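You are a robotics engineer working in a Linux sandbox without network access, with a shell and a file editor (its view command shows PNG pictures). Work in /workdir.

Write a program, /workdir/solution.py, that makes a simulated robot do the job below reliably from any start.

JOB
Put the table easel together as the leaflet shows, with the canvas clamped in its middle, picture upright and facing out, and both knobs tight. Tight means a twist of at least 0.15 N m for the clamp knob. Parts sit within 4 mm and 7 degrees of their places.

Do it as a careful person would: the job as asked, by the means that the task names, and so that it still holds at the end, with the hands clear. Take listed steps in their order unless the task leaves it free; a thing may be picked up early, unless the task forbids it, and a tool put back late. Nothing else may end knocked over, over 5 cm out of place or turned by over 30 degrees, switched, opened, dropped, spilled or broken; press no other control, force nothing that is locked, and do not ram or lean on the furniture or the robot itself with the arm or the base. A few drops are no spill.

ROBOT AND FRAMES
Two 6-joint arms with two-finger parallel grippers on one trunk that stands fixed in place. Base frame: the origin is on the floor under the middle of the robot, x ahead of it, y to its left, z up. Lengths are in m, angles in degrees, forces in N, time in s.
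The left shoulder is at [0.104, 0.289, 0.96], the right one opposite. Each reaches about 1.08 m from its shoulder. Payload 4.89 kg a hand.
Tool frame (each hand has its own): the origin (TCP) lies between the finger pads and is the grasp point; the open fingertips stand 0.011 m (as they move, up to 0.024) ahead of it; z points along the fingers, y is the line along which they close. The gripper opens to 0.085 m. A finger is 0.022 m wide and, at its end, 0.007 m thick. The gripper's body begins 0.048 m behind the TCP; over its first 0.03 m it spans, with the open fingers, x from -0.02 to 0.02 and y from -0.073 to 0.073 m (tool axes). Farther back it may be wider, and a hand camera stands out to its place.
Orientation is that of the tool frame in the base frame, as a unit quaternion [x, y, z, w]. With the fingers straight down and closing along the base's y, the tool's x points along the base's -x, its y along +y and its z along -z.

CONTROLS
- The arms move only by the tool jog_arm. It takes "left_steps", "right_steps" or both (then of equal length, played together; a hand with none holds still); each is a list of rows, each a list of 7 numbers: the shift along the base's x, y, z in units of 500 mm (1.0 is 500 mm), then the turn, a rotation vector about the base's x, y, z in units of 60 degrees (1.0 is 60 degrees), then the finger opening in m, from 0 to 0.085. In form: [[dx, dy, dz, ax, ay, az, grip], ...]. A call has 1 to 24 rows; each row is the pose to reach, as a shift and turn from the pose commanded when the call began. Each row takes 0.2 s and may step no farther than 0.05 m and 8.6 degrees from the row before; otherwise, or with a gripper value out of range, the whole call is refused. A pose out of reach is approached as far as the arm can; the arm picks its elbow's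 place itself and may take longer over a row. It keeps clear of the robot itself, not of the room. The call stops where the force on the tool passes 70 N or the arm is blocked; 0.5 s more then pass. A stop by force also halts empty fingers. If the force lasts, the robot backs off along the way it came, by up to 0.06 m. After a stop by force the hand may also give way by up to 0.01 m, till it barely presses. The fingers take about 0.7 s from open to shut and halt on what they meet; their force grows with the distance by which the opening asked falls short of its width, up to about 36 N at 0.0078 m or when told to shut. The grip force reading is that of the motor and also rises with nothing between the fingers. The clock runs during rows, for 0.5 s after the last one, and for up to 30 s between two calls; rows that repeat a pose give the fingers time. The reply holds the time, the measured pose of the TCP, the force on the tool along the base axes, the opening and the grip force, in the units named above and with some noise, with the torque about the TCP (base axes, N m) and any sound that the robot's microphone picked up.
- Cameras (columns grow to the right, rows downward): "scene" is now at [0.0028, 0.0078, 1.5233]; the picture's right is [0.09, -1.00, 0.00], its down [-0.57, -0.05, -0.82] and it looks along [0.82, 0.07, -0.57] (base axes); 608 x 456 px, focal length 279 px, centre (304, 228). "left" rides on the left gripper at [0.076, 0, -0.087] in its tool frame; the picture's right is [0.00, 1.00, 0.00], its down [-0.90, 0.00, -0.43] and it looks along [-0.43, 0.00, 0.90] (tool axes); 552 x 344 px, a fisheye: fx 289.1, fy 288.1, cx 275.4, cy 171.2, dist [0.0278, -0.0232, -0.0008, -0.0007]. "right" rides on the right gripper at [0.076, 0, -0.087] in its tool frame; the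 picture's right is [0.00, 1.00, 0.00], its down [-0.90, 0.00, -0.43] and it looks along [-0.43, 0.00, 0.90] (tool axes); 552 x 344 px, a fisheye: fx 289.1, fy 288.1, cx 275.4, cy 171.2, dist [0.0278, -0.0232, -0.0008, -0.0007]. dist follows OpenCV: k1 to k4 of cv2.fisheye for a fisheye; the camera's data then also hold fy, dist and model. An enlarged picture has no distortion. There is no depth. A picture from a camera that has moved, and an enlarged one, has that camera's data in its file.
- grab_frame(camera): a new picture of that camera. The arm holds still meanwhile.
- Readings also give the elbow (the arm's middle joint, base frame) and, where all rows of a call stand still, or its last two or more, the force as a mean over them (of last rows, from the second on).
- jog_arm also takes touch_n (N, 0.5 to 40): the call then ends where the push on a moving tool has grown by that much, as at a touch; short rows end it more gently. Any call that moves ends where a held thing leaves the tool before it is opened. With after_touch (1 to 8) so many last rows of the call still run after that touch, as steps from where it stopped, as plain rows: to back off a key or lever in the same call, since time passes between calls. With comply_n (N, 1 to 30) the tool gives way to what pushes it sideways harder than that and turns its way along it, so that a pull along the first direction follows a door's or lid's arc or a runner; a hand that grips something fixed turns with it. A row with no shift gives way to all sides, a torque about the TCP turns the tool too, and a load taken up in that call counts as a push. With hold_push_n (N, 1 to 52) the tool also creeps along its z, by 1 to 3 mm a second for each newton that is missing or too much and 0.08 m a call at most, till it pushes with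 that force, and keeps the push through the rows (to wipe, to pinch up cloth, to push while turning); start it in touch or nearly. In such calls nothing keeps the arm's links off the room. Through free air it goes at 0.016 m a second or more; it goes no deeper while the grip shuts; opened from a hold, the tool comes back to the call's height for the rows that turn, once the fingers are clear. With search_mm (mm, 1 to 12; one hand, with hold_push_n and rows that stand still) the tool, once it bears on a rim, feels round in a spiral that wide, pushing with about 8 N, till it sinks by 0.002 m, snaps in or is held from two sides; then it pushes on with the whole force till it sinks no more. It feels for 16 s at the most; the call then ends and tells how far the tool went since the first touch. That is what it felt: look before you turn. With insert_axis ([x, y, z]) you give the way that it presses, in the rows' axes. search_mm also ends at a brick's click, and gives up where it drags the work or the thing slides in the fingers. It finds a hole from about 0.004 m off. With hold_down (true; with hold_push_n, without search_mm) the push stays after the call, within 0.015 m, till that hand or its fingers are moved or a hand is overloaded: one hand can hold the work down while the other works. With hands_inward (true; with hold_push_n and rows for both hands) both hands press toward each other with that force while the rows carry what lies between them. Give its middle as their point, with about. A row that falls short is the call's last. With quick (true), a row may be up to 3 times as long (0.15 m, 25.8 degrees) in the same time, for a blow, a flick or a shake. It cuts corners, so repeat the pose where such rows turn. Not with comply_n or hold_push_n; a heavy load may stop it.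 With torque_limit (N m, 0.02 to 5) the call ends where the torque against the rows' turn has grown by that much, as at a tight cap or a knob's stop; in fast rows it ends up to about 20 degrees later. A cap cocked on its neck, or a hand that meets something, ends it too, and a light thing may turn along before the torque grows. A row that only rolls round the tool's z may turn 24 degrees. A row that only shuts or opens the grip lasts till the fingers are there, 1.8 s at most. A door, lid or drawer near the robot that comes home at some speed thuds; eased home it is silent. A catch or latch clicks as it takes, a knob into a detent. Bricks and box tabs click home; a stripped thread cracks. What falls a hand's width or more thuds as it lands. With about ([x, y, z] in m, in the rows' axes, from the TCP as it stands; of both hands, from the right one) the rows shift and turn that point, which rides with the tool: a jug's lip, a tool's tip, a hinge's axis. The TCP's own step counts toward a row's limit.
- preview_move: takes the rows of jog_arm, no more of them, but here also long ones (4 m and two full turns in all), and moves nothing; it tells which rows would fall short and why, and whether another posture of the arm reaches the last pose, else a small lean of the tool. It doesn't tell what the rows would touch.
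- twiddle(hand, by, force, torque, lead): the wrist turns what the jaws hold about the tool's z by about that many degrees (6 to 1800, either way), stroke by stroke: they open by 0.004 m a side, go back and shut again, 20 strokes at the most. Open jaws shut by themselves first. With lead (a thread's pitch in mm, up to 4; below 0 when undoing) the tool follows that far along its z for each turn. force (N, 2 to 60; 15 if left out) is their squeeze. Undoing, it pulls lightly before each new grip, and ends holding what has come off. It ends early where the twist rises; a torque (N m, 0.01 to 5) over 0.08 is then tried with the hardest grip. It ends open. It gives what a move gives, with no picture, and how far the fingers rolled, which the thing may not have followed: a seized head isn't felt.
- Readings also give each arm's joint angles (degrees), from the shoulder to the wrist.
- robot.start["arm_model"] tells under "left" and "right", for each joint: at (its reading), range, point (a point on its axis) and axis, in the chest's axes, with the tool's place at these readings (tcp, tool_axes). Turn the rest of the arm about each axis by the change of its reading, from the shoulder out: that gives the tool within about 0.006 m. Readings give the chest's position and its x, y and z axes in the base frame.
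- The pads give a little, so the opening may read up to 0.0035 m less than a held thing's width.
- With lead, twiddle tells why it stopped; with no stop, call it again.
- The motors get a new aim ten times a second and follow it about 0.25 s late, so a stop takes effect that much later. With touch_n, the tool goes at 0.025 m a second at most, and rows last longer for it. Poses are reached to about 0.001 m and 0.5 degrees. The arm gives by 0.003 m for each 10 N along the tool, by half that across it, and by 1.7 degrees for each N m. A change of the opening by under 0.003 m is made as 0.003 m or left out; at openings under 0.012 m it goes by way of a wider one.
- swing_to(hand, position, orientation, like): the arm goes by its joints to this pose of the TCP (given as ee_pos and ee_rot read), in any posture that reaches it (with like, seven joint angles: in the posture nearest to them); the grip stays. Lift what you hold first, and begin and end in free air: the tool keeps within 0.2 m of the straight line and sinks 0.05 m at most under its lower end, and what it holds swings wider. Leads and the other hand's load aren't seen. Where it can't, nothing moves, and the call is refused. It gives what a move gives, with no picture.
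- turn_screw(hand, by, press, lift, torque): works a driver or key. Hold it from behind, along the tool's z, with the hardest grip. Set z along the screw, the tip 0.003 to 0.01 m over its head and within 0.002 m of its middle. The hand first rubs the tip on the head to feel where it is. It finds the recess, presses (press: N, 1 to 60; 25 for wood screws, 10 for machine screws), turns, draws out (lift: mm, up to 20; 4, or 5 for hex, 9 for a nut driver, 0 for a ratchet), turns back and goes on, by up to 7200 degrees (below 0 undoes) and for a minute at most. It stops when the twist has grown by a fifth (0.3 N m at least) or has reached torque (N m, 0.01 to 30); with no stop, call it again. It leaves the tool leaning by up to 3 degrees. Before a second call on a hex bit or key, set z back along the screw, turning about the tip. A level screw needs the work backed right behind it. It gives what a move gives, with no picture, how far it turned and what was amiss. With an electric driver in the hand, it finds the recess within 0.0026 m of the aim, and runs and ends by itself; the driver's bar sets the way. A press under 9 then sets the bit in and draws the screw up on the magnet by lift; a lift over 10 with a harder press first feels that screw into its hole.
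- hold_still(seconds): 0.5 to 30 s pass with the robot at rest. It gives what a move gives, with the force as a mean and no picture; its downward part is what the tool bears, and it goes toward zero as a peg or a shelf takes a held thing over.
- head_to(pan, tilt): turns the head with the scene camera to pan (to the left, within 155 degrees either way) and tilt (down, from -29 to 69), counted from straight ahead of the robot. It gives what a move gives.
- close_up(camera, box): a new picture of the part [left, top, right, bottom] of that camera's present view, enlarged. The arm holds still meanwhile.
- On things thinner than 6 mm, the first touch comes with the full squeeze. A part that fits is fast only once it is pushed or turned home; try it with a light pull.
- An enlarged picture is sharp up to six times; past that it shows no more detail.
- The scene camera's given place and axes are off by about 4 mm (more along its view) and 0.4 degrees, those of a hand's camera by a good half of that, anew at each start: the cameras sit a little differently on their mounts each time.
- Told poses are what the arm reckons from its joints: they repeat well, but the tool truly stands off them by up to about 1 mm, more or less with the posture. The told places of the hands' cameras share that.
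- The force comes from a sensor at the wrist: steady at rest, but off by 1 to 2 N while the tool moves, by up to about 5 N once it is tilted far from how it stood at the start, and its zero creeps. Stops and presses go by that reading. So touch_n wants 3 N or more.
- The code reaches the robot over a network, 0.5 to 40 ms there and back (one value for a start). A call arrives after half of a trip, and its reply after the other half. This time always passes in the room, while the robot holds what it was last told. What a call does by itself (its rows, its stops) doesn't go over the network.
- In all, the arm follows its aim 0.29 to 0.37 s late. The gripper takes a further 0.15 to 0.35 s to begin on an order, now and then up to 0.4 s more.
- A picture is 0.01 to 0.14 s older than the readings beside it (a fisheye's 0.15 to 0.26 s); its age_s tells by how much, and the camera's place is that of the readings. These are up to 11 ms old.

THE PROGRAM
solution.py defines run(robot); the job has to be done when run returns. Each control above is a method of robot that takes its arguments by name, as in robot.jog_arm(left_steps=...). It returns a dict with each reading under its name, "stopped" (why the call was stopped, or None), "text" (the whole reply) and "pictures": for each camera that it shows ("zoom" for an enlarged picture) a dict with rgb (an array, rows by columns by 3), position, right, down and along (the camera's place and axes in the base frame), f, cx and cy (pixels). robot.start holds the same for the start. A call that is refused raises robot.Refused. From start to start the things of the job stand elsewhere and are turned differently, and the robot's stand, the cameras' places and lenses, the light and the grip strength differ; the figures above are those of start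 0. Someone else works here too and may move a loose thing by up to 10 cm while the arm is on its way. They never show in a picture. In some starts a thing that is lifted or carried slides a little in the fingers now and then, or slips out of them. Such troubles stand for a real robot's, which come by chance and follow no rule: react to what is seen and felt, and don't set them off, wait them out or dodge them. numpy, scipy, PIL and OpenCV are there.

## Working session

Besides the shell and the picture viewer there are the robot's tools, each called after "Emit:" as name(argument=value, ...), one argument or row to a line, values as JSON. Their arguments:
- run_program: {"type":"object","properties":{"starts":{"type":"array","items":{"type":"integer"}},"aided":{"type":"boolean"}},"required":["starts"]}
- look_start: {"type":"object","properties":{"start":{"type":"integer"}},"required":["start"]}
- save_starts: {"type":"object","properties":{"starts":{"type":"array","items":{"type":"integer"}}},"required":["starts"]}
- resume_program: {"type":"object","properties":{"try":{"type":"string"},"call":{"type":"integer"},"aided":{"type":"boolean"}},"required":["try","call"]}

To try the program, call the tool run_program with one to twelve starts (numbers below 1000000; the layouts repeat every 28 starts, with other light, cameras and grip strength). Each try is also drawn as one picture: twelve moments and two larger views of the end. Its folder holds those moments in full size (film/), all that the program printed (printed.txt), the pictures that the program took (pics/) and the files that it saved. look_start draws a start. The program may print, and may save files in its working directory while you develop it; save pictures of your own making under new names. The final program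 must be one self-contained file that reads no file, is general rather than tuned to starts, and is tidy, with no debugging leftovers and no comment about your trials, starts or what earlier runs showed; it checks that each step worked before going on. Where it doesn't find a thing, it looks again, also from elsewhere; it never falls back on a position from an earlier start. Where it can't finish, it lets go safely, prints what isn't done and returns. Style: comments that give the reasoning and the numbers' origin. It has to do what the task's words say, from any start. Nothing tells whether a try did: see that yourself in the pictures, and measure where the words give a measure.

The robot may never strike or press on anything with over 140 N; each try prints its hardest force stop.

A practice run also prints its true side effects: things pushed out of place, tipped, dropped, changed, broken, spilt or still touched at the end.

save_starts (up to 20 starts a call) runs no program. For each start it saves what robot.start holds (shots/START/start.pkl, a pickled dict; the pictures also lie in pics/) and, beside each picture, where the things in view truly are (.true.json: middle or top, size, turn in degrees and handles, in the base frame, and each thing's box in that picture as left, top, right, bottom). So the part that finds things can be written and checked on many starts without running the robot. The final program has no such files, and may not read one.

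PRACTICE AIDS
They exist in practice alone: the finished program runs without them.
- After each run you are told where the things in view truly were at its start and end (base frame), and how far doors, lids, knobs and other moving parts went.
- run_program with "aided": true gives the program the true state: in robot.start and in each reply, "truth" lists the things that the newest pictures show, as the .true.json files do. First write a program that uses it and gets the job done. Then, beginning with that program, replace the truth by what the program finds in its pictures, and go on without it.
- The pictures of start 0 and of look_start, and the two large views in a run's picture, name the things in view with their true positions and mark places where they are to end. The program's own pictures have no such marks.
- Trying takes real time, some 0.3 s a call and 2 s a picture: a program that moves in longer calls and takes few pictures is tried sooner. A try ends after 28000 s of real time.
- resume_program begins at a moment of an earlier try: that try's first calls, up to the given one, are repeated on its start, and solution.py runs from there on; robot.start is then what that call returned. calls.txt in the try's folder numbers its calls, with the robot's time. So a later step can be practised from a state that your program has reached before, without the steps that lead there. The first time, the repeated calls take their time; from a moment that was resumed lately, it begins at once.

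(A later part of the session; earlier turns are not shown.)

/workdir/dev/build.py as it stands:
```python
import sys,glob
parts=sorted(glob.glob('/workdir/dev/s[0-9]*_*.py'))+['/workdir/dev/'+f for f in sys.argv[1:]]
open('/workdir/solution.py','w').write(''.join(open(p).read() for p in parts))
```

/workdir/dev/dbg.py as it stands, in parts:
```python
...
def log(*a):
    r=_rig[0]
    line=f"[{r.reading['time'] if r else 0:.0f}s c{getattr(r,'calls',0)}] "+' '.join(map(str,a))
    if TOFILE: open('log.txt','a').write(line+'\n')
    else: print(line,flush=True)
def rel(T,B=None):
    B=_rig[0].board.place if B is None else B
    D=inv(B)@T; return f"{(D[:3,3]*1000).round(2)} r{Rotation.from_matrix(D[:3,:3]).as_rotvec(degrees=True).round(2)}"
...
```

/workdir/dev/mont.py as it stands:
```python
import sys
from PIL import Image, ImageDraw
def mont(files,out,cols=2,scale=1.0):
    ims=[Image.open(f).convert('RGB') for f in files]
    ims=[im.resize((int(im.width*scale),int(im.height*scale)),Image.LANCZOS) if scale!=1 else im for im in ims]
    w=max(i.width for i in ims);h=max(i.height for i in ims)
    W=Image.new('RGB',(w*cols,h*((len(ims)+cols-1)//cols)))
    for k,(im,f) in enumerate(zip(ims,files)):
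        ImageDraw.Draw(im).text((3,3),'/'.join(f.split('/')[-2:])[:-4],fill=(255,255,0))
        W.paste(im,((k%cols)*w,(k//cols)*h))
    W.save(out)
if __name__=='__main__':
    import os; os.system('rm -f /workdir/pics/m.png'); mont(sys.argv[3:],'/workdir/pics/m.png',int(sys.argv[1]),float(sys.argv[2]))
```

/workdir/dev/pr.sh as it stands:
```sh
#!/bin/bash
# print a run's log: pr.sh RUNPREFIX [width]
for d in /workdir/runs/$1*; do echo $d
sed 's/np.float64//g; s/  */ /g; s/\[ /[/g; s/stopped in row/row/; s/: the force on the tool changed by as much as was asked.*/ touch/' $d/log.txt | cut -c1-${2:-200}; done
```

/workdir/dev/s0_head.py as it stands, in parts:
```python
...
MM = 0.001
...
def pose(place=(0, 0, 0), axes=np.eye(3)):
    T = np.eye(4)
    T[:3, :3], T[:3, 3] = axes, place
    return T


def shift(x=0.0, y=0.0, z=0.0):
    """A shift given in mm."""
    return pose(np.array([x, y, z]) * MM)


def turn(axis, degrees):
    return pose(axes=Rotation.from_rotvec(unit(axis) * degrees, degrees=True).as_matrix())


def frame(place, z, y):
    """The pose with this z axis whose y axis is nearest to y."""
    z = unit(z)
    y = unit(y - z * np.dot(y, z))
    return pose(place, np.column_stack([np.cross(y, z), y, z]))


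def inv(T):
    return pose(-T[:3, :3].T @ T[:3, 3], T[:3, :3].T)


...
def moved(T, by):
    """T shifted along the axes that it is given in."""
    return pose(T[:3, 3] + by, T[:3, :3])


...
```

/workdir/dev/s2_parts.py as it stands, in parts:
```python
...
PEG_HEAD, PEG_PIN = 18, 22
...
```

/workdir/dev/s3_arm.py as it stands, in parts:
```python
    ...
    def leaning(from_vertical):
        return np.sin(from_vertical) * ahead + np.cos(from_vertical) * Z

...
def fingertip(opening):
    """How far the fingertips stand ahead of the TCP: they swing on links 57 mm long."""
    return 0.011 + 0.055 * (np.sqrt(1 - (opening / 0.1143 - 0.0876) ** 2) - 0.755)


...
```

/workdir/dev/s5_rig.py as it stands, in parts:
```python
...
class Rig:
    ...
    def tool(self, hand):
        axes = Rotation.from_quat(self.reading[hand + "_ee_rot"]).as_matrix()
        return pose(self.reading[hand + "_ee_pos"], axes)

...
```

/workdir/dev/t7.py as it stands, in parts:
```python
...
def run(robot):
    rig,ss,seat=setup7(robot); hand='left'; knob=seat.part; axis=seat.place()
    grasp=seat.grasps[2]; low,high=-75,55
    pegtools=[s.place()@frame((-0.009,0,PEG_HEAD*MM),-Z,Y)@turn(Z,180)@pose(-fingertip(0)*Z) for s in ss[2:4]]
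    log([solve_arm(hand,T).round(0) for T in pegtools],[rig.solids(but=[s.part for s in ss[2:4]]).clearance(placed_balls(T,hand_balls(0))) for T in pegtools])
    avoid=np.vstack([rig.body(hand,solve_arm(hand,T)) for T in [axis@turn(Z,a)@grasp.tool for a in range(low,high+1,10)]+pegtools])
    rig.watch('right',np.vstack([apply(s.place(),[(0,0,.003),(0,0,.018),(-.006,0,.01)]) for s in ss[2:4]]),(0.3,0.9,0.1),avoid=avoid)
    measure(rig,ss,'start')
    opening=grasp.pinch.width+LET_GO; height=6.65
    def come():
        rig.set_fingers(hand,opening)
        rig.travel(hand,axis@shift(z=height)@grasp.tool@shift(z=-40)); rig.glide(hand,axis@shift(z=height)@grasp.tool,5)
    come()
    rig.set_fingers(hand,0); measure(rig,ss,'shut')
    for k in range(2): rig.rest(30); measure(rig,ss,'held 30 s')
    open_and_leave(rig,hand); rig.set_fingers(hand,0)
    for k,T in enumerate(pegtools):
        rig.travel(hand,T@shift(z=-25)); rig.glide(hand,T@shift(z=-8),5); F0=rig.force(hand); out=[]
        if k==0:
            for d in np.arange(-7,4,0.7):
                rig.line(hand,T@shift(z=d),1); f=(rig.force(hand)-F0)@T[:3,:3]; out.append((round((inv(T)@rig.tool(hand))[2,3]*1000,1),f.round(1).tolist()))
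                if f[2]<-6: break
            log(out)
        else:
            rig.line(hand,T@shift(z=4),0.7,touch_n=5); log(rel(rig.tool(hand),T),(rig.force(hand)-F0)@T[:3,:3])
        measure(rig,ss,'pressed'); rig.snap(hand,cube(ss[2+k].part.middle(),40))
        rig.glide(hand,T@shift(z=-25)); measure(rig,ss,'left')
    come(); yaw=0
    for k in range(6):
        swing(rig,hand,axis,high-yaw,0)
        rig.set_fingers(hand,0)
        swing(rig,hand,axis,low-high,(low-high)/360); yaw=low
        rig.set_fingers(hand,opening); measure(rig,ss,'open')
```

```bash
cd /workdir/dev; python3 - <<'EOF'
s=open('/workdir/dev/t7.py').read()
s=s.replace("s.place()@frame((-0.009,0,PEG_HEAD*MM),-Z,Y)@turn(Z,180)@pose(-fingertip(0)*Z) for s in ss[2:4]]","s.place()@frame((0,0,PEG_HEAD*MM),leaning(105),Y)@pose((0.011,0,-fingertip(0))) for s in ss[2:4]]; A=ss[2].place()[:3,:3]@np.diag([-1,1,-1])\n    def off(T,d): return moved(T,A[:,2]*d*MM)")
s=s.replace("T@shift(z=-25)","off(T,-25)").replace("T@shift(z=-8)","off(T,-8)").replace("T@shift(z=d)","off(T,d)").replace("T@shift(z=4)","off(T,4)").replace("@T[:3,:3]","@A").replace("(inv(T)@rig.tool(hand))[2,3]*1000","(rig.tool(hand)-T)[:3,3]@A[:,2]*1000").replace("log(rel(rig.tool(hand),T),","log((rig.tool(hand)-T)[:3,3]@A*1000,")
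open('/workdir/dev/t7.py','w').write(s)
EOF
python3 build.py dbg.py t3.py t5.py t7.py
```

```text
(no output)
```

Emit:
resume_program(
  try="021_start58",
  call=448,
  aided=true,
)

```text
start 58: the program ran to its end; ended at 1155 s after 90 calls; force stops 0; side effects: none; picture: runs/025_start58/film.png
truly, at the start (base frame, m): easel upright middle [0.785, 0.406, 0.757], turned -90.0 degrees; ledge peg middle [0.665, 0.251, 0.768], turned -90.0 degrees; easel upright middle [0.785, 0.346, 0.757], turned -90.0 degrees; ledge peg middle [0.665, 0.151, 0.768], turned -90.0 degrees; easel ledge middle [0.755, 0.477, 0.753], turned 0.0 degrees; painted canvas middle [0.895, -0.079, 0.807], turned -90.0 degrees; canvas clamp middle [0.769, -0.083, 0.75], turned -90.0 degrees; easel top rail middle [0.755, 0.566, 0.748], turned 0.0 degrees; rinsing cup middle [0.835, -0.055, 0.763], turned -163.0 degrees; clamp knob middle [0.695, 0.051, 0.75], turned 75.0 degrees; manikin hand middle [0.755, -0.284, 0.764], turned -90.0 degrees; manikin forearm middle [0.755, -0.349, 0.77], turned -90.0 degrees; manikin waist middle [0.673, -0.379, 0.751], turned -90.0 degrees; manikin hips middle [0.855, -0.274, 0.777], turned -90.0 degrees; manikin thigh middle [0.855, -0.351, 0.788], turned -90.0 degrees; easel base middle [0.822, 0.201, 0.776], turned -90.0 degrees
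truly, at the end (base frame, m): easel upright middle [0.857, 0.255, 0.916], turned -90.0 degrees; ledge peg middle [0.838, 0.255, 0.845], turned -97.0 degrees; easel upright middle [0.857, 0.145, 0.916], turned -90.0 degrees; ledge peg middle [0.837, 0.145, 0.845], turned -96.0 degrees; easel ledge middle [0.839, 0.2, 0.864], turned -90.0 degrees; painted canvas middle [0.844, 0.199, 0.933], turned -90.0 degrees; canvas clamp middle [0.864, 0.199, 1.0], turned -90.0 degrees; easel top rail middle [0.882, 0.2, 1.044], turned -90.0 degrees; rinsing cup middle [0.835, -0.055, 0.763], turned -163.0 degrees; clamp knob middle [0.883, 0.145, 1.062], turned -50.0 degrees; clamp knob middle [0.938, -0.104, 0.75], turned -164.0 degrees; easel parts board middle [0.785, 0.201, 0.75], turned -90.0 degrees; easel base middle [0.821, 0.2, 0.776], turned -90.0 degrees; manikin hand middle [0.755, -0.284, 0.764], turned -90.0 degrees; manikin hips middle [0.855, -0.274, 0.777], turned -90.0 degrees; manikin forearm middle [0.755, -0.349, 0.77], turned -90.0 degrees
```

```bash
cd /workdir/dev; ./pr.sh 025 560
```

```text
/workdir/runs/025_start58
[944s c410] [array([15., 54., 99., 217., 104., 6.]), array([4., 52., 107., 223., 94., 2.])] [(0.005044382443266136), (0.005044382443266084)]
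[952s c413] M start ['[-0.41 0.26 1.38] r[-0.48 -3.58 0.34]', '[-0.11 0.15 1.74] r[0.3 -3.47 0.1 ]', '[0.38 -0.48 -0.5 ] r[-0.16 0.54 -0.21]'] [0.74 129. ] base [0.62 -0.65 -0.17] r[-0.02 -0.08 0.66] [[836.0, 255.0, 845.0], [837.0, 144.0, 845.0]]
[964s c421] M shut ['[-0.56 0.13 1.61] r[-0.74 -2.88 0.26]', '[-0.08 0.13 1.79] r[0.21 -3.16 0.1 ]', '[0.49 -0.07 -0.45] r[-0.08 0.58 -0.19]'] [0.75 129. ] base [0.56 -0.7 -0.17] r[-0.02 -0.08 0.65] [[836.0, 255.0, 845.0], [837.0, 145.0, 845.0]]
[995s c423] M held 30 s ['[-0.04 0.32 3.18] r[-0.08 -3.91 0.31]', '[-0.41 0.16 3.12] r[-0.29 -3.45 0.14]', '[0.35 -0.27 -0.5 ] r[-0.18 0.7 0.01]'] [0.78 124. ] base [0.54 -0.76 -0.17] r[-0.01 -0.08 0.66] [[835.0, 255.0, 846.0], [836.0, 144.0, 846.0]]
[1027s c425] M held 30 s ['[-0.43 0.47 4.63] r[0.12 -4.39 0.37]', '[-0.59 0.25 4.85] r[0.04 -3.75 0.18]', '[0.14 -0.07 -0.91] r[-0.18 0.82 0.09]'] [0.81 122. ] base [0.6 -0.81 -0.17] r[-0.02 -0.08 0.7 ] [[833.0, 255.0, 846.0], [834.0, 144.0, 846.0]]
[1062s c450] [((-7.0), [0.0, 0.4, -0.1]), ((-5.7), [0.1, 0.1, 0.3]), ((-4.9), [0.3, -0.0, -0.0]), ((-5.0), [0.3, 0.0, -0.1]), ((-4.3), [0.1, -0.0, 0.1]), ((-3.8), [0.3, -0.3, -1.6]), ((-3.7), [-0.2, 0.1, -1.3]), ((-2.8), [0.7, 0.1, -1.9]), ((-2.0), [0.8, -0.1, -1.6]), ((-1.3), [0.6, -0.3, -2.1]), ((-0.3), [-0.4, -0.3, -1.9]), ((0.1), [0.4, -0.2, -1.9]), ((0.8), [0.3, -0.1, -1.6]), ((1.4), [-0.6, 0.0, -2.3]), ((1.8), [-1.1, -0.2, -3.7]), ((2.0), [-1.0, -0.1, -5.3])]
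[1062s c451] M pressed ['[-0.11 0.27 -0.03] r[0.59 -0.2 0.33]', '[-0.23 0.08 1.57] r[0.24 -3.22 0.11]', '[1.14 -0.21 -0.38] r[-0.49 0.71 -0.58]'] [0.69 74. ] base [0.56 -0.89 -0.17] r[-0.01 -0.08 0.71] [[833.0, 255.0, 846.0], [839.0, 145.0, 845.0]]
[1064s c454] M left ['[-0.18 0.13 0.09] r[0.36 0.36 0.15]', '[-0.09 -0.02 -1.1 ] r[0.26 -4.01 0.04]', '[1.06 -0.11 -0.6 ] r[-0.49 0.84 -0.51]'] [0.69 92. ] base [0.67 -0.85 -0.18] r[0.03 -0.08 0.65] [[833.0, 255.0, 846.0], [839.0, 145.0, 845.0]]
[1069s c458] STOP jog_arm row 18 (left hand) touch
[1073s c458] [-0.57 0.05 0.95] [-0.06 0.4 -0.82]
[1073s c459] M pressed ['[-0.23 0.26 -0.07] r[0.52 -0.58 0.24]', '[-0.22 0.11 0.14] r[0.21 -1.47 0.15]', '[0.41 -0.21 -0.29] r[-0.03 0.59 -0.25]'] [0.66 121. ] base [0.78 -0.74 -0.17] r[-0. -0.08 0.75] [[838.0, 255.0, 845.0], [839.0, 145.0, 845.0]]
[1076s c462] M left ['[-0.32 0.29 0.01] r[0.45 -0.43 0.24]', '[-0.21 0.15 0.12] r[-0.22 -1.36 0.16]', '[0.5 0.02 -0.26] r[-0.03 0.59 -0.16]'] [0.72 134. ] base [0.69 -0.84 -0.17] r[-0.01 -0.08 0.73] [[838.0, 255.0, 845.0], [839.0, 145.0, 845.0]]
[1098s c474] stroke -130 0.01 [0.6 0.3 0.4]
[1098s c475] M open ['[-0.23 0.3 0.19] r[0.41 -3.71 0.22]', '[-0.35 0.14 0.31] r[-0.34 -2.35 0.13]', '[0.44 -0.04 -0.45] r[-0.08 0.37 -0.1 ]'] [0.73 133. ] base [0.59 -0.93 -0.18] r[0.02 -0.08 0.67] [[838.0, 255.0, 845.0], [839.0, 144.0, 845.0]]
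[1109s c479] stroke -130 0.04 [0.8 -0. 0.3]
[1109s c480] M open ['[-0.45 0.3 0.7 ] r[-0.03 -3.33 0.2 ]', '[-0.45 0.14 0.32] r[-0.23 -1.71 0.11]', '[0.4 0.1 -0.46] r[-0.03 0.33 -0.15]'] [0.71 131. ] base [0.67 -0.84 -0.18] r[0.02 -0.08 0.69] [[838.0, 255.0, 845.0], [838.0, 145.0, 845.0]]
[1121s c484] stroke -130 0.02 [1.1 0.5 0.9]
[1121s c485] M open ['[-0.46 0.33 1.03] r[-0.18 -3.31 0.23]', '[-0.44 0.15 0.53] r[-0.11 -2.03 0.11]', '[0.41 0.29 -0.45] r[-0.06 0.29 -0.15]'] [0.72 130. ] base [0.69 -0.81 -0.18] r[0.02 -0.08 0.69] [[838.0, 255.0, 845.0], [838.0, 145.0, 845.0]]
[1132s c489] stroke -130 0.01 [0.4 0.1 -0.1]
[1132s c490] M open ['[-0.58 0.2 1.32] r[-0.39 -2.84 0.13]', '[-0.32 0.12 0.66] r[0.04 -2.73 0.08]', '[0.39 0.14 -0.5 ] r[0.03 0.4 -0.15]'] [0.72 129. ] base [0.69 -0.77 -0.18] r[0.02 -0.09 0.69] [[838.0, 255.0, 845.0], [838.0, 145.0, 845.0]]
[1144s c494] stroke -130 0.03 [-0.2 0.3 0.3]
[1144s c495] M open ['[-0.53 0.27 1.54] r[-0.7 -3.15 0.23]', '[-0.3 0.15 0.44] r[-0.44 -1.57 0.14]', '[0.37 0.32 -0.38] r[0.05 0.41 -0.18]'] [0.72 128. ] base [0.54 -0.98 -0.17] r[-0.01 -0.08 0.66] [[838.0, 255.0, 845.0], [837.0, 145.0, 845.0]]
[1155s c499] stroke -130 0.03 [0.2 0.3 2.7]
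[1155s c500] M open ['[-0.47 0.09 1.75] r[-0.8 -3.62 0.1 ]', '[-0.4 0.16 0.56] r[-0.16 -2.26 0.12]', '[0.46 0.31 -0.54] r[0.07 0.39 -0.14]'] [0.72 128. ] base [0.63 -0.84 -0.18] r[0.02 -0.08 0.62] [[838.0, 255.0, 845.0], [837.0, 145.0, 845.0]]
```

```bash
cd /workdir/dev; R=/workdir/runs/021_start58; python3 mont.py 3 0.9 $R/v109* $R/v112* $R/v113* $R/v131* $R/v143* $R/v144*
```

```text
(no output)
```

View /workdir/pics/m.png

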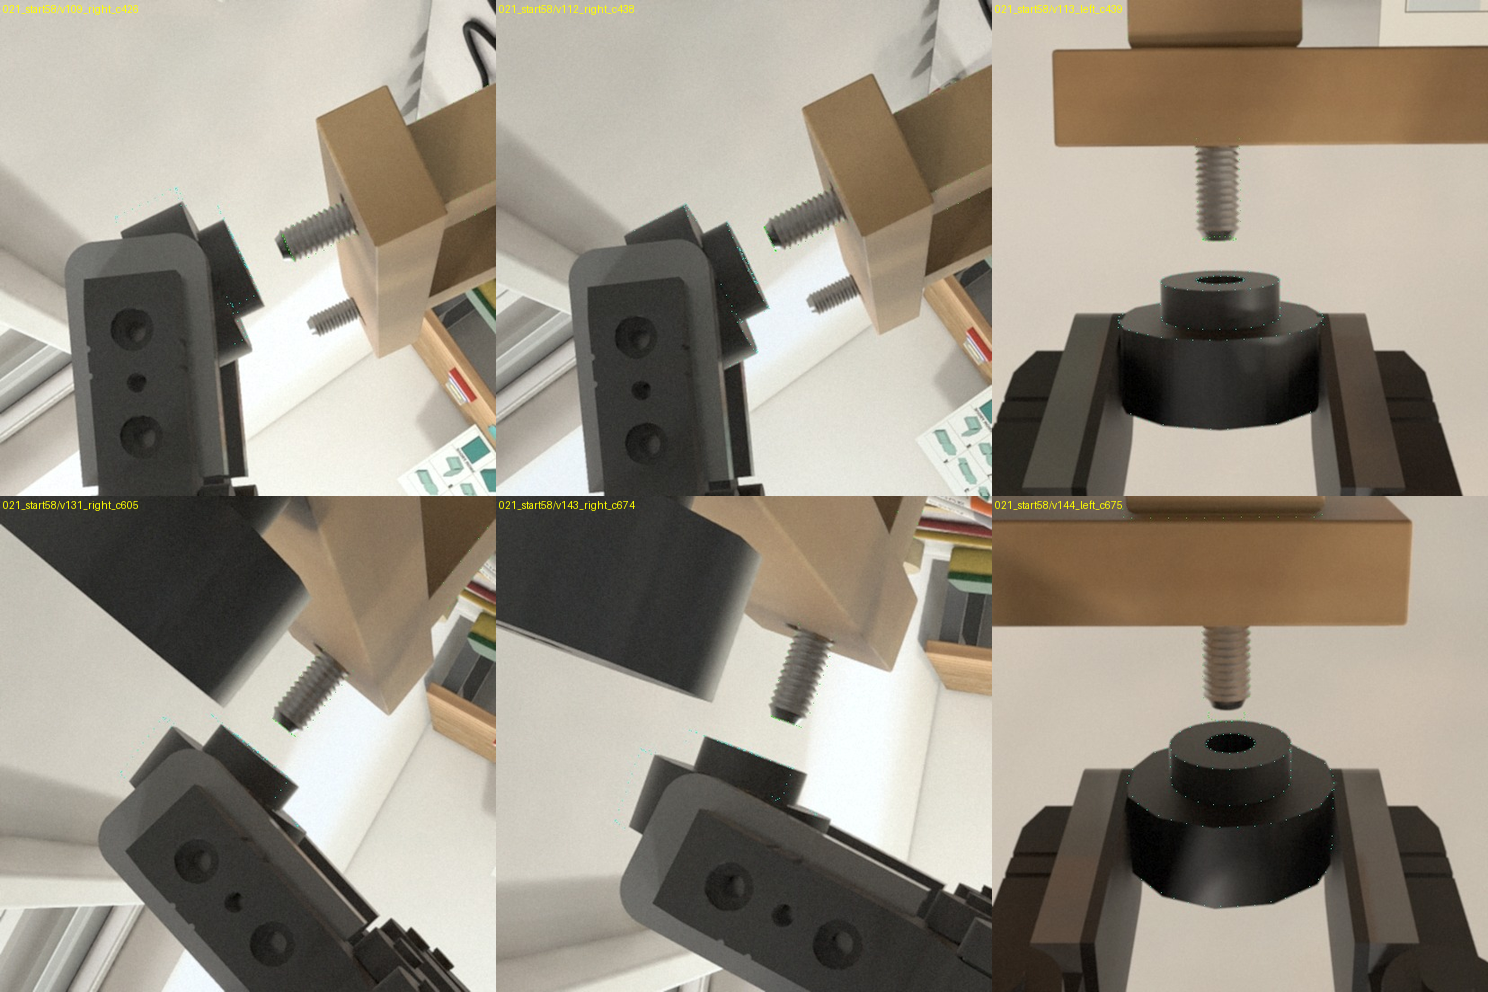

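```bash
cd /workdir/dev; cat q9.py; R=/workdir/runs/021_start59; ls $R | grep -E "peg|v0(3[5-9]|4)" | tr '\n' ' '; python3 mont.py 3 0.9 $R/v*_right_c148* $R/v*_left_c149* $R/v*_right_c160* $R/v*_left_c161* $R/v*_right_c172* $R/v*_left_c173*
```

```text
from mock import *
from PIL import Image
S=load(); S.SAVE=False
for path in sys.argv[1:]:
    rig,views,idx=S.replay('/workdir/runs/'+path)
    part,up,rail=[rig.things[i] for i in idx]
    seat=[s for s in S.mark_seated(rig,(S.UPRIGHT,S.RAIL)) if s.part is part][0]
    S.views_of=lambda *a:(views,[S.Doubt([v],.5,.1) for v in views])
    S.look_at_joint(rig,seat)
    print([[tuple(np.round(S.support([v],[t],rig.seen()),2).tolist()) for t in (part,up)] for v in views])
    for i,v in enumerate(views[:2]): Image.fromarray(S.overlay(v,[part,up,rail],rig.seen())).save(f'/workdir/pics/o{i}.png')
ims=[]
for v in views[:2]:
    im=S.overlay(v,[part,up],rig.seen()); c=v.project(S.apply(up.place,(0,0,.3)))[0].astype(int); r=int(v.focal*.026/v.project(S.apply(up.place,(0,0,.3)))[1])
    im=np.pad(im,((300,300),(300,300),(0,0)))[c[1]+300-r:c[1]+300+r,c[0]+300-r:c[0]+300+r]
    ims.append(S.cv2.resize(im,(700,700),interpolation=S.cv2.INTER_CUBIC))
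Image.fromarray(np.hstack(ims)).save('/workdir/pics/m.png')
r041_peg.pkl r042_peg.pkl r045_peg.pkl r048_peg.pkl r051_peg.pkl r053_peg.pkl r055_peg.pkl r057_peg.pkl r059_peg.pkl r061_peg.pkl v035_right_c117.jpg v036_left_c118.jpg v037_scene_c119.jpg v038_right_c127.jpg v039_left_c128.jpg v040_scene_c129.jpg v041_left_c136.jpg v042_right_c148.jpg v043_left_c149.jpg v044_scene_c150.jpg v045_right_c160.jpg v046_left_c161.jpg v047_scene_c162.jpg v048_right_c172.jpg v049_left_c173.jpg 
```

View /workdir/pics/m.png

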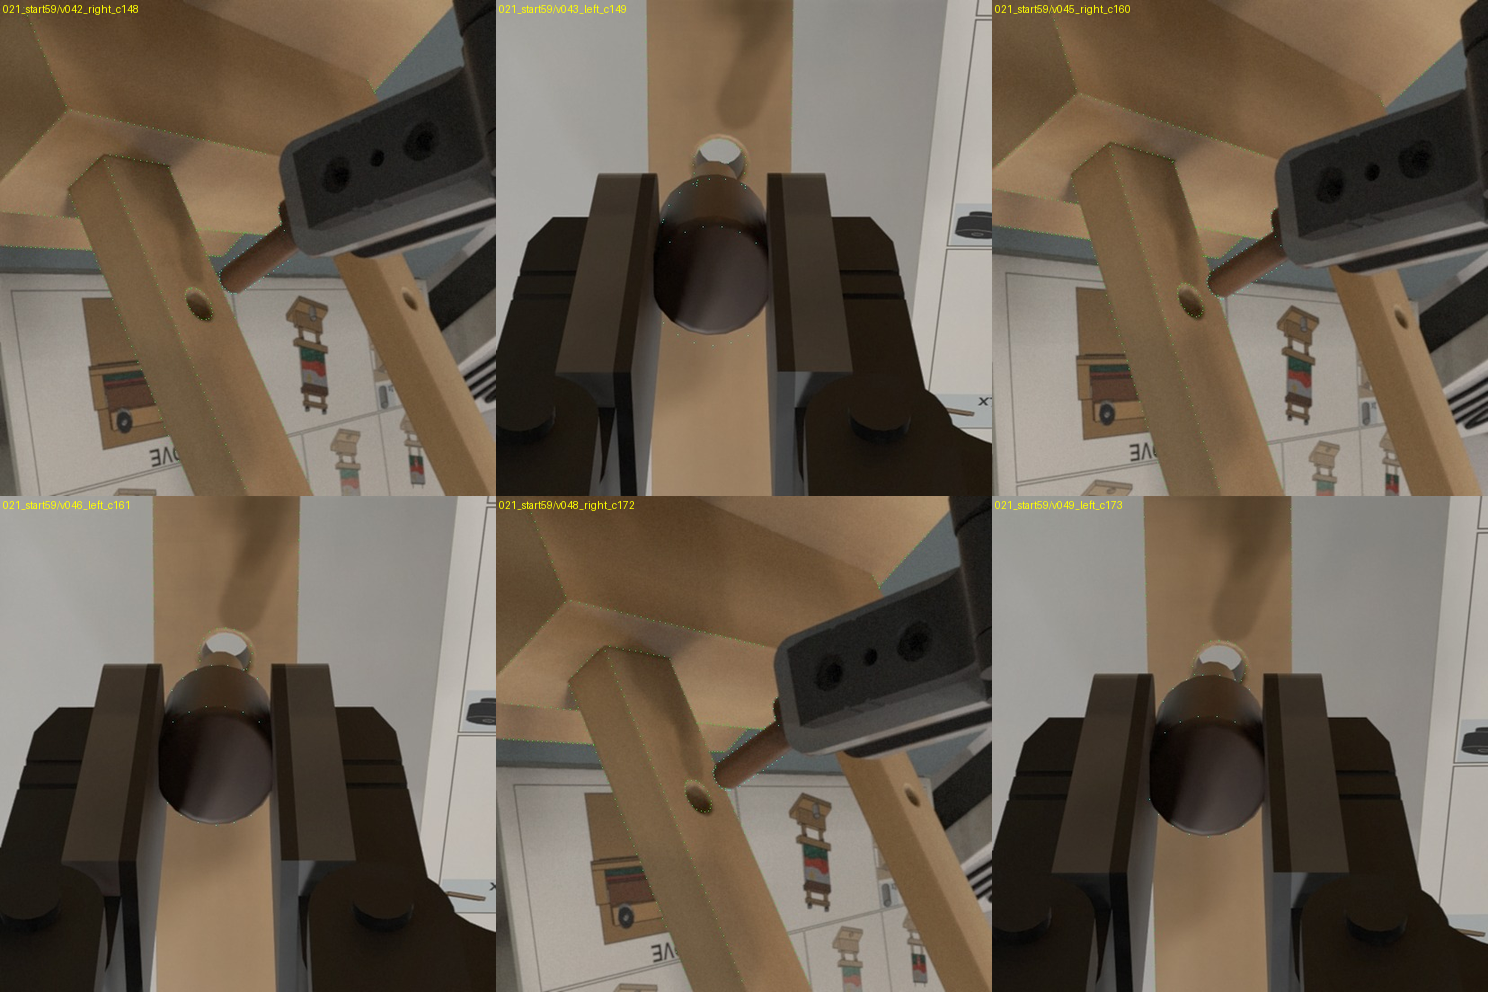

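```bash
cd /workdir/dev; wc -l *.py; cat s0_head.py s1_shape.py s2_parts.py
```

```text
    88 ba.py
    31 base0.py
     3 build.py
    93 dbg.py
    17 e1.py
    43 e2.py
     4 ed.py
    41 kin.py
    14 layouts.py
    23 m1.py
    58 mock.py
    13 mont.py
    11 q1.py
    16 q10.py
    17 q2.py
    16 q3.py
     9 q4.py
    20 q5.py
    11 q6.py
    13 q7.py
    24 q8.py
    17 q9.py
    82 s0_head.py
   142 s1_shape.py
   164 s2_parts.py
    98 s3_arm.py
   231 s4_vision.py
   275 s5_rig.py
   105 s6_survey.py
   236 s6x_find.py
   350 s7_handle.py
   461 s8_easel.py
    10 t1.py
    44 t2.py
    35 t3.py
    72 t4.py
    16 t4a.py
    28 t5.py
    55 t6.py
    48 t7.py
    13 tri.py
  3047 total
"""Puts the table easel together, in the order of its leaflet."""
import contextlib
import functools
import itertools

import cv2
import numpy as np
from scipy.spatial.distance import cdist
from scipy.spatial.transform import Rotation

MM = 0.001
X, Y, Z = np.eye(3)


# ---------------------------------------------------------------------------
# Poses (4 x 4 matrices, lengths in m, angles in degrees)
# ---------------------------------------------------------------------------

def unit(v):
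    v = np.asarray(v, float)
    return v / np.linalg.norm(v, axis=-1, keepdims=True)


def pose(place=(0, 0, 0), axes=np.eye(3)):
    T = np.eye(4)
    T[:3, :3], T[:3, 3] = axes, place
    return T


def shift(x=0.0, y=0.0, z=0.0):
    """A shift given in mm."""
    return pose(np.array([x, y, z]) * MM)


def turn(axis, degrees):
    return pose(axes=Rotation.from_rotvec(unit(axis) * degrees, degrees=True).as_matrix())


def frame(place, z, y):
    """The pose with this z axis whose y axis is nearest to y."""
    z = unit(z)
    y = unit(y - z * np.dot(y, z))
    return pose(place, np.column_stack([np.cross(y, z), y, z]))


def inv(T):
    return pose(-T[:3, :3].T @ T[:3, 3], T[:3, :3].T)


def apply(T, points):
    return np.asarray(points) @ T[:3, :3].T + T[:3, 3]


def moved(T, by):
    """T shifted along the axes that it is given in."""
    return pose(T[:3, 3] + by, T[:3, :3])


def twist(step):
    """A small motion: a shift and a rotation vector (radians)."""
    return pose(step[:3], Rotation.from_rotvec(step[3:]).as_matrix())


def rotation_between(A, B):
    """The rotation vector (degrees) that takes A's axes to B's."""
    return Rotation.from_matrix(B[:3, :3] @ A[:3, :3].T).as_rotvec(degrees=True)


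def gap(A, B):
    """Distance (m) and angle (degrees) between two poses."""
    return np.linalg.norm(A[:3, 3] - B[:3, 3]), np.linalg.norm(rotation_between(A, B))


def between(A, B, share):
    spin = Rotation.from_rotvec(rotation_between(A, B) * share, degrees=True).as_matrix()
    return pose(A[:3, 3] + share * (B[:3, 3] - A[:3, 3]), spin @ A[:3, :3])


def angle(a, b):
    return np.degrees(np.arccos(np.clip(unit(a) @ unit(b), -1, 1)))


# ---------------------------------------------------------------------------
# Shapes: solids (for collisions and for what hides what) and edges (to be seen)
# ---------------------------------------------------------------------------

class Shape:
    """A rigid thing made of boxes and cylinders. Its builders take mm."""

    def __init__(self):
        self.boxes, self.cylinders = [], []     # (pose, half sizes); cylinders run along z
        self.points, self.tangents = np.zeros((0, 3)), np.zeros((0, 3))

    def _edge(self, points, tangents, at):
        self.points = np.vstack([self.points, apply(at, points * MM)])
        self.tangents = np.vstack([self.tangents, tangents @ at[:3, :3].T])

    def line(self, a, b, at=np.eye(4)):
        """Edge points 1 mm apart; the last millimetre at a corner is left out."""
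        a, b = np.array(a, float), np.array(b, float)
        length = np.linalg.norm(b - a)
        share = np.linspace(1, length - 1, max(2, round(length) - 1))[:, None] / length
        self._edge(a + share * (b - a), np.tile(unit(b - a), (len(share), 1)), at)
        return self

    def rect(self, xs, ys, z, at=np.eye(4)):
        for x in xs:
            self.line((x, ys[0], z), (x, ys[1], z), at)
        for y in ys:
            self.line((xs[0], y, z), (xs[1], y, z), at)
        return self

    def ring(self, radius, z, at=np.eye(4)):
        a = np.linspace(0, 2 * np.pi, max(40, round(6 * radius)), endpoint=False)
        self._edge(np.column_stack([radius * np.cos(a), radius * np.sin(a), 0 * a + z]),
                   np.column_stack([-np.sin(a), np.cos(a), 0 * a]), at)
        return self

    def box(self, xs, ys, zs, at=np.eye(4), edges=True):
        span = np.array([xs, ys, zs], float)
        self.boxes.append((at @ shift(*span.mean(1)), np.ptp(span, axis=1) / 2 * MM))
        if edges:
            for z in zs:
                self.rect(xs, ys, z, at)
            for x, y in itertools.product(xs, ys):
                self.line((x, y, zs[0]), (x, y, zs[1]), at)
        return self

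    def cylinder(self, radius, zs, rims=(0, 1)):
        half = np.array([radius, radius, (zs[1] - zs[0]) / 2]) * MM
        self.cylinders.append((shift(z=np.mean(zs)), half))
        for end in rims:
            self.ring(radius, zs[end])
        return self

    def edges(self, eye):
        """Edge points and tangents, with the cylinders' outlines as seen from eye."""
        points, tangents = [self.points], [self.tangents]
        for at, (radius, _, half) in self.cylinders:
            bearing = np.arctan2(eye[1], eye[0])
            spread = np.arccos(min(1, radius / max(np.hypot(eye[0], eye[1]), 1e-6)))
            z = at[2, 3] + np.arange(-half + MM, half - 0.5 * MM, 0.7 * MM)
            for a in (bearing - spread, bearing + spread):
                points.append(np.column_stack([0 * z + radius * np.cos(a),
                                               0 * z + radius * np.sin(a), z]))
                tangents.append(np.tile(Z, (len(z), 1)))
        return np.vstack(points), np.vstack(tangents)

    def entry(self, starts, ends):
        """At what share of the way from start to end each ray meets the shape; 1 if it doesn't."""
        share = np.ones(len(ends))
        for round_, solids in ((False, self.boxes), (True, self.cylinders)):
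            for at, half in solids:
                half = half - 0.3 * MM          # so that a solid's own near edges stay in sight
                start = apply(inv(at), starts)
                way = apply(inv(at), ends) - start + 1e-12
                low, high = (-half - start) / way, (half - start) / way
                enter, leave = np.minimum(low, high).max(1), np.maximum(low, high).min(1)
                if round_:
                    a, b = (way[:, :2] ** 2).sum(1), (way[:, :2] * start[..., :2]).sum(1)
                    root = b * b - a * ((start[..., :2] ** 2).sum(-1) - half[0] ** 2)
                    root = np.sqrt(np.maximum(root, 0))
                    enter = np.maximum(enter, (-b - root) / a)
                    leave = np.minimum(leave, (-b + root) / a)
                share = np.where((enter < leave) & (leave > 0), np.minimum(share, enter), share)
        return share

    def balls(self):
        """Balls (x, y, z, radius) that fill the shape, to stand for it while it is carried."""
        balls = []
        for at, half in self.boxes + self.cylinders:
            radius = min(half.min(), 20 * MM)
            steps = [np.linspace(radius - h, h - radius, int((h - radius) / (5 * MM) + 1.9))
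                     for h in half]
            centres = apply(at, list(itertools.product(*steps)))
            balls.append(np.column_stack([centres, np.full(len(centres), radius)]))
        return np.vstack(balls)

    def corners(self):
        signs = np.array(list(itertools.product((-1, 1), repeat=3)))
        return np.vstack([apply(at, signs * half) for at, half in self.boxes + self.cylinders])


class Solids:
    """Placed shapes, stacked so that many balls can be tested against them at once."""

    def __init__(self, placed):
        solids = [(T @ at, half, round_) for shape, T in placed
                  for round_, group in ((False, shape.boxes), (True, shape.cylinders))
                  for at, half in group]
        self.into = np.array([inv(at)[:3] for at, _, _ in solids])
        self.half = np.array([half for _, half, _ in solids])
        self.round = np.array([round_ for _, _, round_ in solids])

    def distances(self, balls):
        """For each ball the distance to the nearest solid; negative where they overlap."""
        local = np.abs(self.into[:, :, :3] @ balls[:, :3].T + self.into[:, :, 3:])
        local[self.round, 0] = np.hypot(local[self.round, 0], local[self.round, 1])
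        local[self.round, 1] = 0
        out = local - self.half[:, :, None]
        distance = np.sqrt((np.maximum(out, 0) ** 2).sum(1)) + np.minimum(out.max(1), 0)
        return distance.min(0) - balls[:, 3]

    def clearance(self, balls):
        return self.distances(balls).min()


def placed_balls(T, balls):
    return np.column_stack([apply(T, balls[:, :3]), balls[:, 3]])


def ball_clearance(a, b):
    return (cdist(a[:, :3], b[:, :3]) - a[:, 3:] - b[:, 3]).min()


def balls_hide(balls, eye, points):
    """Which of the points the balls hide from eye. A camera's own housing hides nothing."""
    centres = balls[:, :3] - eye
    length = np.linalg.norm(points - eye, axis=1)[:, None]
    along = (points - eye) / length @ centres.T
    across = (centres ** 2).sum(1) - along ** 2
    return ((across < balls[:, 3] ** 2) & (along > 15 * MM) & (along < length)).any(1)


# ---------------------------------------------------------------------------
# The kit and its table. All sizes are in mm, measured by triangulation in
# enlarged pictures. Each part is drawn as it sits in the easel: x to the back,
# y to the left, z up along the uprights.
# ---------------------------------------------------------------------------

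BOARD_HEIGHT = 0.742                        # the parts board's top over the floor, m
TABLE = -12                                 # the table's top, from the board's top
SPAN = 55                                   # from the easel's middle to each upright
BLOCK = shift(51.6, 0, 65.3) @ turn(Y, 10)  # top of the base's leaning block, between its sockets
CUP_RECESS = shift(-22.2, 0, 21)            # middle of the recess's rim in the base
SOCKET_DEPTH, RECESS_DEPTH = 40, 8
UPRIGHT_LENGTH, STUD_END, PEG_HOLE = 274.2, 300, 78
PEG_HEAD, PEG_PIN = 18, 22
BAR = 16                                    # thickness of the ledge and the clamp without the lip
CANVAS_HEIGHT, RAIL_THICKNESS, KNOB_HEIGHT, CUP_HEIGHT = 130, 12, 16, 42
ALONG_HOLE = turn(Y, -90)                   # turns a z axis to point out of an upright's front


class Pinch:
    """Two opposite faces that the pads can take.

    at: their middle, with y from one face to the other; size: their extent along at's x and z.
    """

    def __init__(self, width, at, size):
        self.width, self.at, self.size = width * MM, at, np.array(size) * MM


def box_pinch(axis, xs, ys, zs):
    span = np.array([xs, ys, zs], float)
    at = shift(*span.mean(1)) @ (turn(Z, 90), np.eye(4), turn(X, 90))[axis]
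    size = np.abs(at[:3, :3].T @ np.ptp(span, axis=1))
    return Pinch(size[1], at, size[[0, 2]])


def round_pinches(radius, zs, by_ends):
    """A cylinder is taken across any diameter, on a strip 4 mm wide, or by its two ends."""
    middle, length = shift(z=np.mean(zs)), zs[1] - zs[0]
    pinches = [Pinch(2 * radius, middle @ turn(Z, a), (4, length)) for a in range(0, 180, 15)]
    if by_ends:
        pinches.append(Pinch(by_ends, shift(z=zs[1] - by_ends / 2) @ turn(X, 90), (radius, radius)))
    return pinches


class Kind:
    """A sort of part: its shape, where it can be taken, and the turns that leave it the same."""

    def __init__(self, name, shape, pinches=(), turns=(0,)):
        self.name, self.shape, self.pinches = name, shape, pinches
        self.twins = [turn(Z, a) for a in turns]
        self.round = len(turns) > 2
        self.corners = shape.corners()
        self.middle = (self.corners.min(0) + self.corners.max(0)) / 2
        self.size = np.ptp(self.corners, axis=0)
        self.solids = Solids([(shape, np.eye(4))])

    def balls(self):
        return self.shape.balls()


def bar_with_lip(name, half_length, plain, lipped, lip):
    """The ledge and the clamp: a bar with two slots and a lip along its front.

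    plain, lipped and lip are the heights of its two faces and of the lip's edge.
    """
    front, inner, back, ys = -32.5, -25.7, 16.1, (-half_length, half_length)
    shape = Shape().box((front, back), ys, (0, BAR), edges=False)
    shape.box((front, inner), ys, sorted((plain, lip)), edges=False)
    profile = [(front, plain), (back, plain), (back, lipped), (inner, lipped), (inner, lip),
               (front, lip)]
    for (x, z), (next_x, next_z) in zip(profile, profile[1:] + profile[:1]):
        shape.line((x, ys[0], z), (x, ys[1], z))
        for y in ys:
            shape.line((x, y, z), (next_x, y, next_z))
    for y, z in itertools.product((-SPAN, SPAN), (0, BAR)):
        shape.rect((-7.9, 7.9), (y - 11.9, y + 11.9), z)
    return Kind(name, shape, [box_pinch(0, (front, back), ys, (0, BAR)),
                              box_pinch(2, (front, inner), ys, sorted((plain, lip))),
                              box_pinch(2, (inner + 3, back), ys, (0, BAR))])


def kinds():
    any_turn = range(0, 360, 15)

    board = Shape().box((-160, 160), (-410, 410), (TABLE, 0))
    board.box((-135, -105), (-75, 75), (0, 28))                     # holder of the pegs
    board.box((9.3, 24.7), (-320, -220), (0, 7))                    # batten for the clamp
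    for xs in ((88.5, 100.2), (119.8, 131.5)):                      # rack of the canvas
        board.box(xs, (-330, -230), (0, 22))
    for x in (-75, 75):                                             # battens under the uprights
        board.box((x - 6, x + 6), (125, 225), (0, 8))

    base = Shape().box((-52.1, 124.7), (-94.9, 94.9), (1, 21))
    base.box((-18, 18), (-84.9, 84.9), (-50, 0), BLOCK).ring(20.5, 0, CUP_RECESS)
    for y in (-SPAN, SPAN):
        base.rect((-7.15, 7.15), (y - 11.2, y + 11.2), 0, BLOCK)

    wood = (-7, 7), (-11, 11), (0, UPRIGHT_LENGTH)
    upright = Shape().box(*wood).cylinder(2.9, (UPRIGHT_LENGTH, STUD_END - 0.8), rims=())
    upright.ring(2.3, STUD_END)
    for face in wood[0]:
        upright.ring(4.1, face, shift(z=PEG_HOLE) @ ALONG_HOLE)

    peg = Shape().cylinder(7, (0, PEG_HEAD)).cylinder(3.5, (0.8 - PEG_PIN, 0), rims=())
    peg.ring(2.9, -PEG_PIN)                                         # the pin's tip is chamfered

    bar = (-11, 11), (-75, 75), (0, RAIL_THICKNESS)
    rail = Shape().box(*bar)
    for y, z in itertools.product((-SPAN, SPAN), (0, RAIL_THICKNESS)):
        rail.ring(3.75, z, shift(y=y))

    sheet = (-8, 8), (-80, 80), (0, CANVAS_HEIGHT)
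    knob = Shape().cylinder(13.75, (5, KNOB_HEIGHT)).cylinder(8, (0, 5))     # twelve-sided in truth
    knob.ring(3.2, KNOB_HEIGHT).ring(3.2, 0)
    return (Kind("board", board), Kind("base", base),
            Kind("upright", upright, [box_pinch(axis, *wood) for axis in (1, 0)], (0, 180)),
            Kind("peg", peg, round_pinches(7, (0, PEG_HEAD), None), any_turn),
            bar_with_lip("ledge", 100, 0, BAR, 23),
            Kind("canvas", Shape().box(*sheet), [box_pinch(0, *sheet)]),
            bar_with_lip("clamp", 78, BAR, 0, -7),
            Kind("top rail", rail, [box_pinch(axis, *bar) for axis in (0, 2)], (0, 180)),
            Kind("knob", knob, round_pinches(13.75, (5, KNOB_HEIGHT), KNOB_HEIGHT), any_turn),
            Kind("cup", Shape().cylinder(20, (0, CUP_HEIGHT)).ring(18.7, CUP_HEIGHT),
                 round_pinches(20, (0, CUP_HEIGHT), CUP_HEIGHT), any_turn))


BOARD, BASE, UPRIGHT, PEG, LEDGE, CANVAS, CLAMP, RAIL, KNOB, CUP = kinds()

# Where the board's holders present the parts, from the middle of its top. These
# are first guesses: each part is looked at before it is taken.
PRESENTED = [(BASE, shift()),
             (UPRIGHT, shift(-150, 145, 15) @ turn(Y, 90)),
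             (UPRIGHT, shift(-150, 205, 15) @ turn(Y, 90)),
             (PEG, shift(-120, -50, 28)), (PEG, shift(-120, 50, 28)),
             (LEDGE, shift(-30, 284.3) @ turn(Z, 90)),
             (CANVAS, shift(110, -280)),
             (RAIL, shift(-30, 365) @ turn(Z, 90))]

# Where loose parts may lie, and how high they reach while it isn't known where.
AREA = (-186, 330), (-520, 450)
UNKNOWN = Shape().box(*AREA, (0, 45), edges=False)


def surroundings():
    """What else stands about the board and is to be kept clear of."""
    shape = Shape()
    box = functools.partial(shape.box, edges=False)
    box((-187, 385), (-1300, 450), (-80, TABLE))                    # table
    box((380, 600), (-1300, 1300), (-80, 1200))                     # wall
    box((-900, 385), (480, 1300), (-80, 60))                        # side table, laden
    for ys in ((5, 440), (-1260, -820)):                            # leaning leaflets
        box((0, 15), ys, (0, 310), shift(166, 0, TABLE) @ turn(Y, 27))
    box((-162, 162), (-1300, -433), (TABLE, 1))                     # the other kit's board
    box((-42, -18), (-500, -472), (0, 46))                          # ... and its parts
    box((48, 92), (-510, -442), (0, 72))
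    box((-135, 95), (-1300, -534), (0, 102))
    return Kind("room", shape)


ROOM = surroundings()
```

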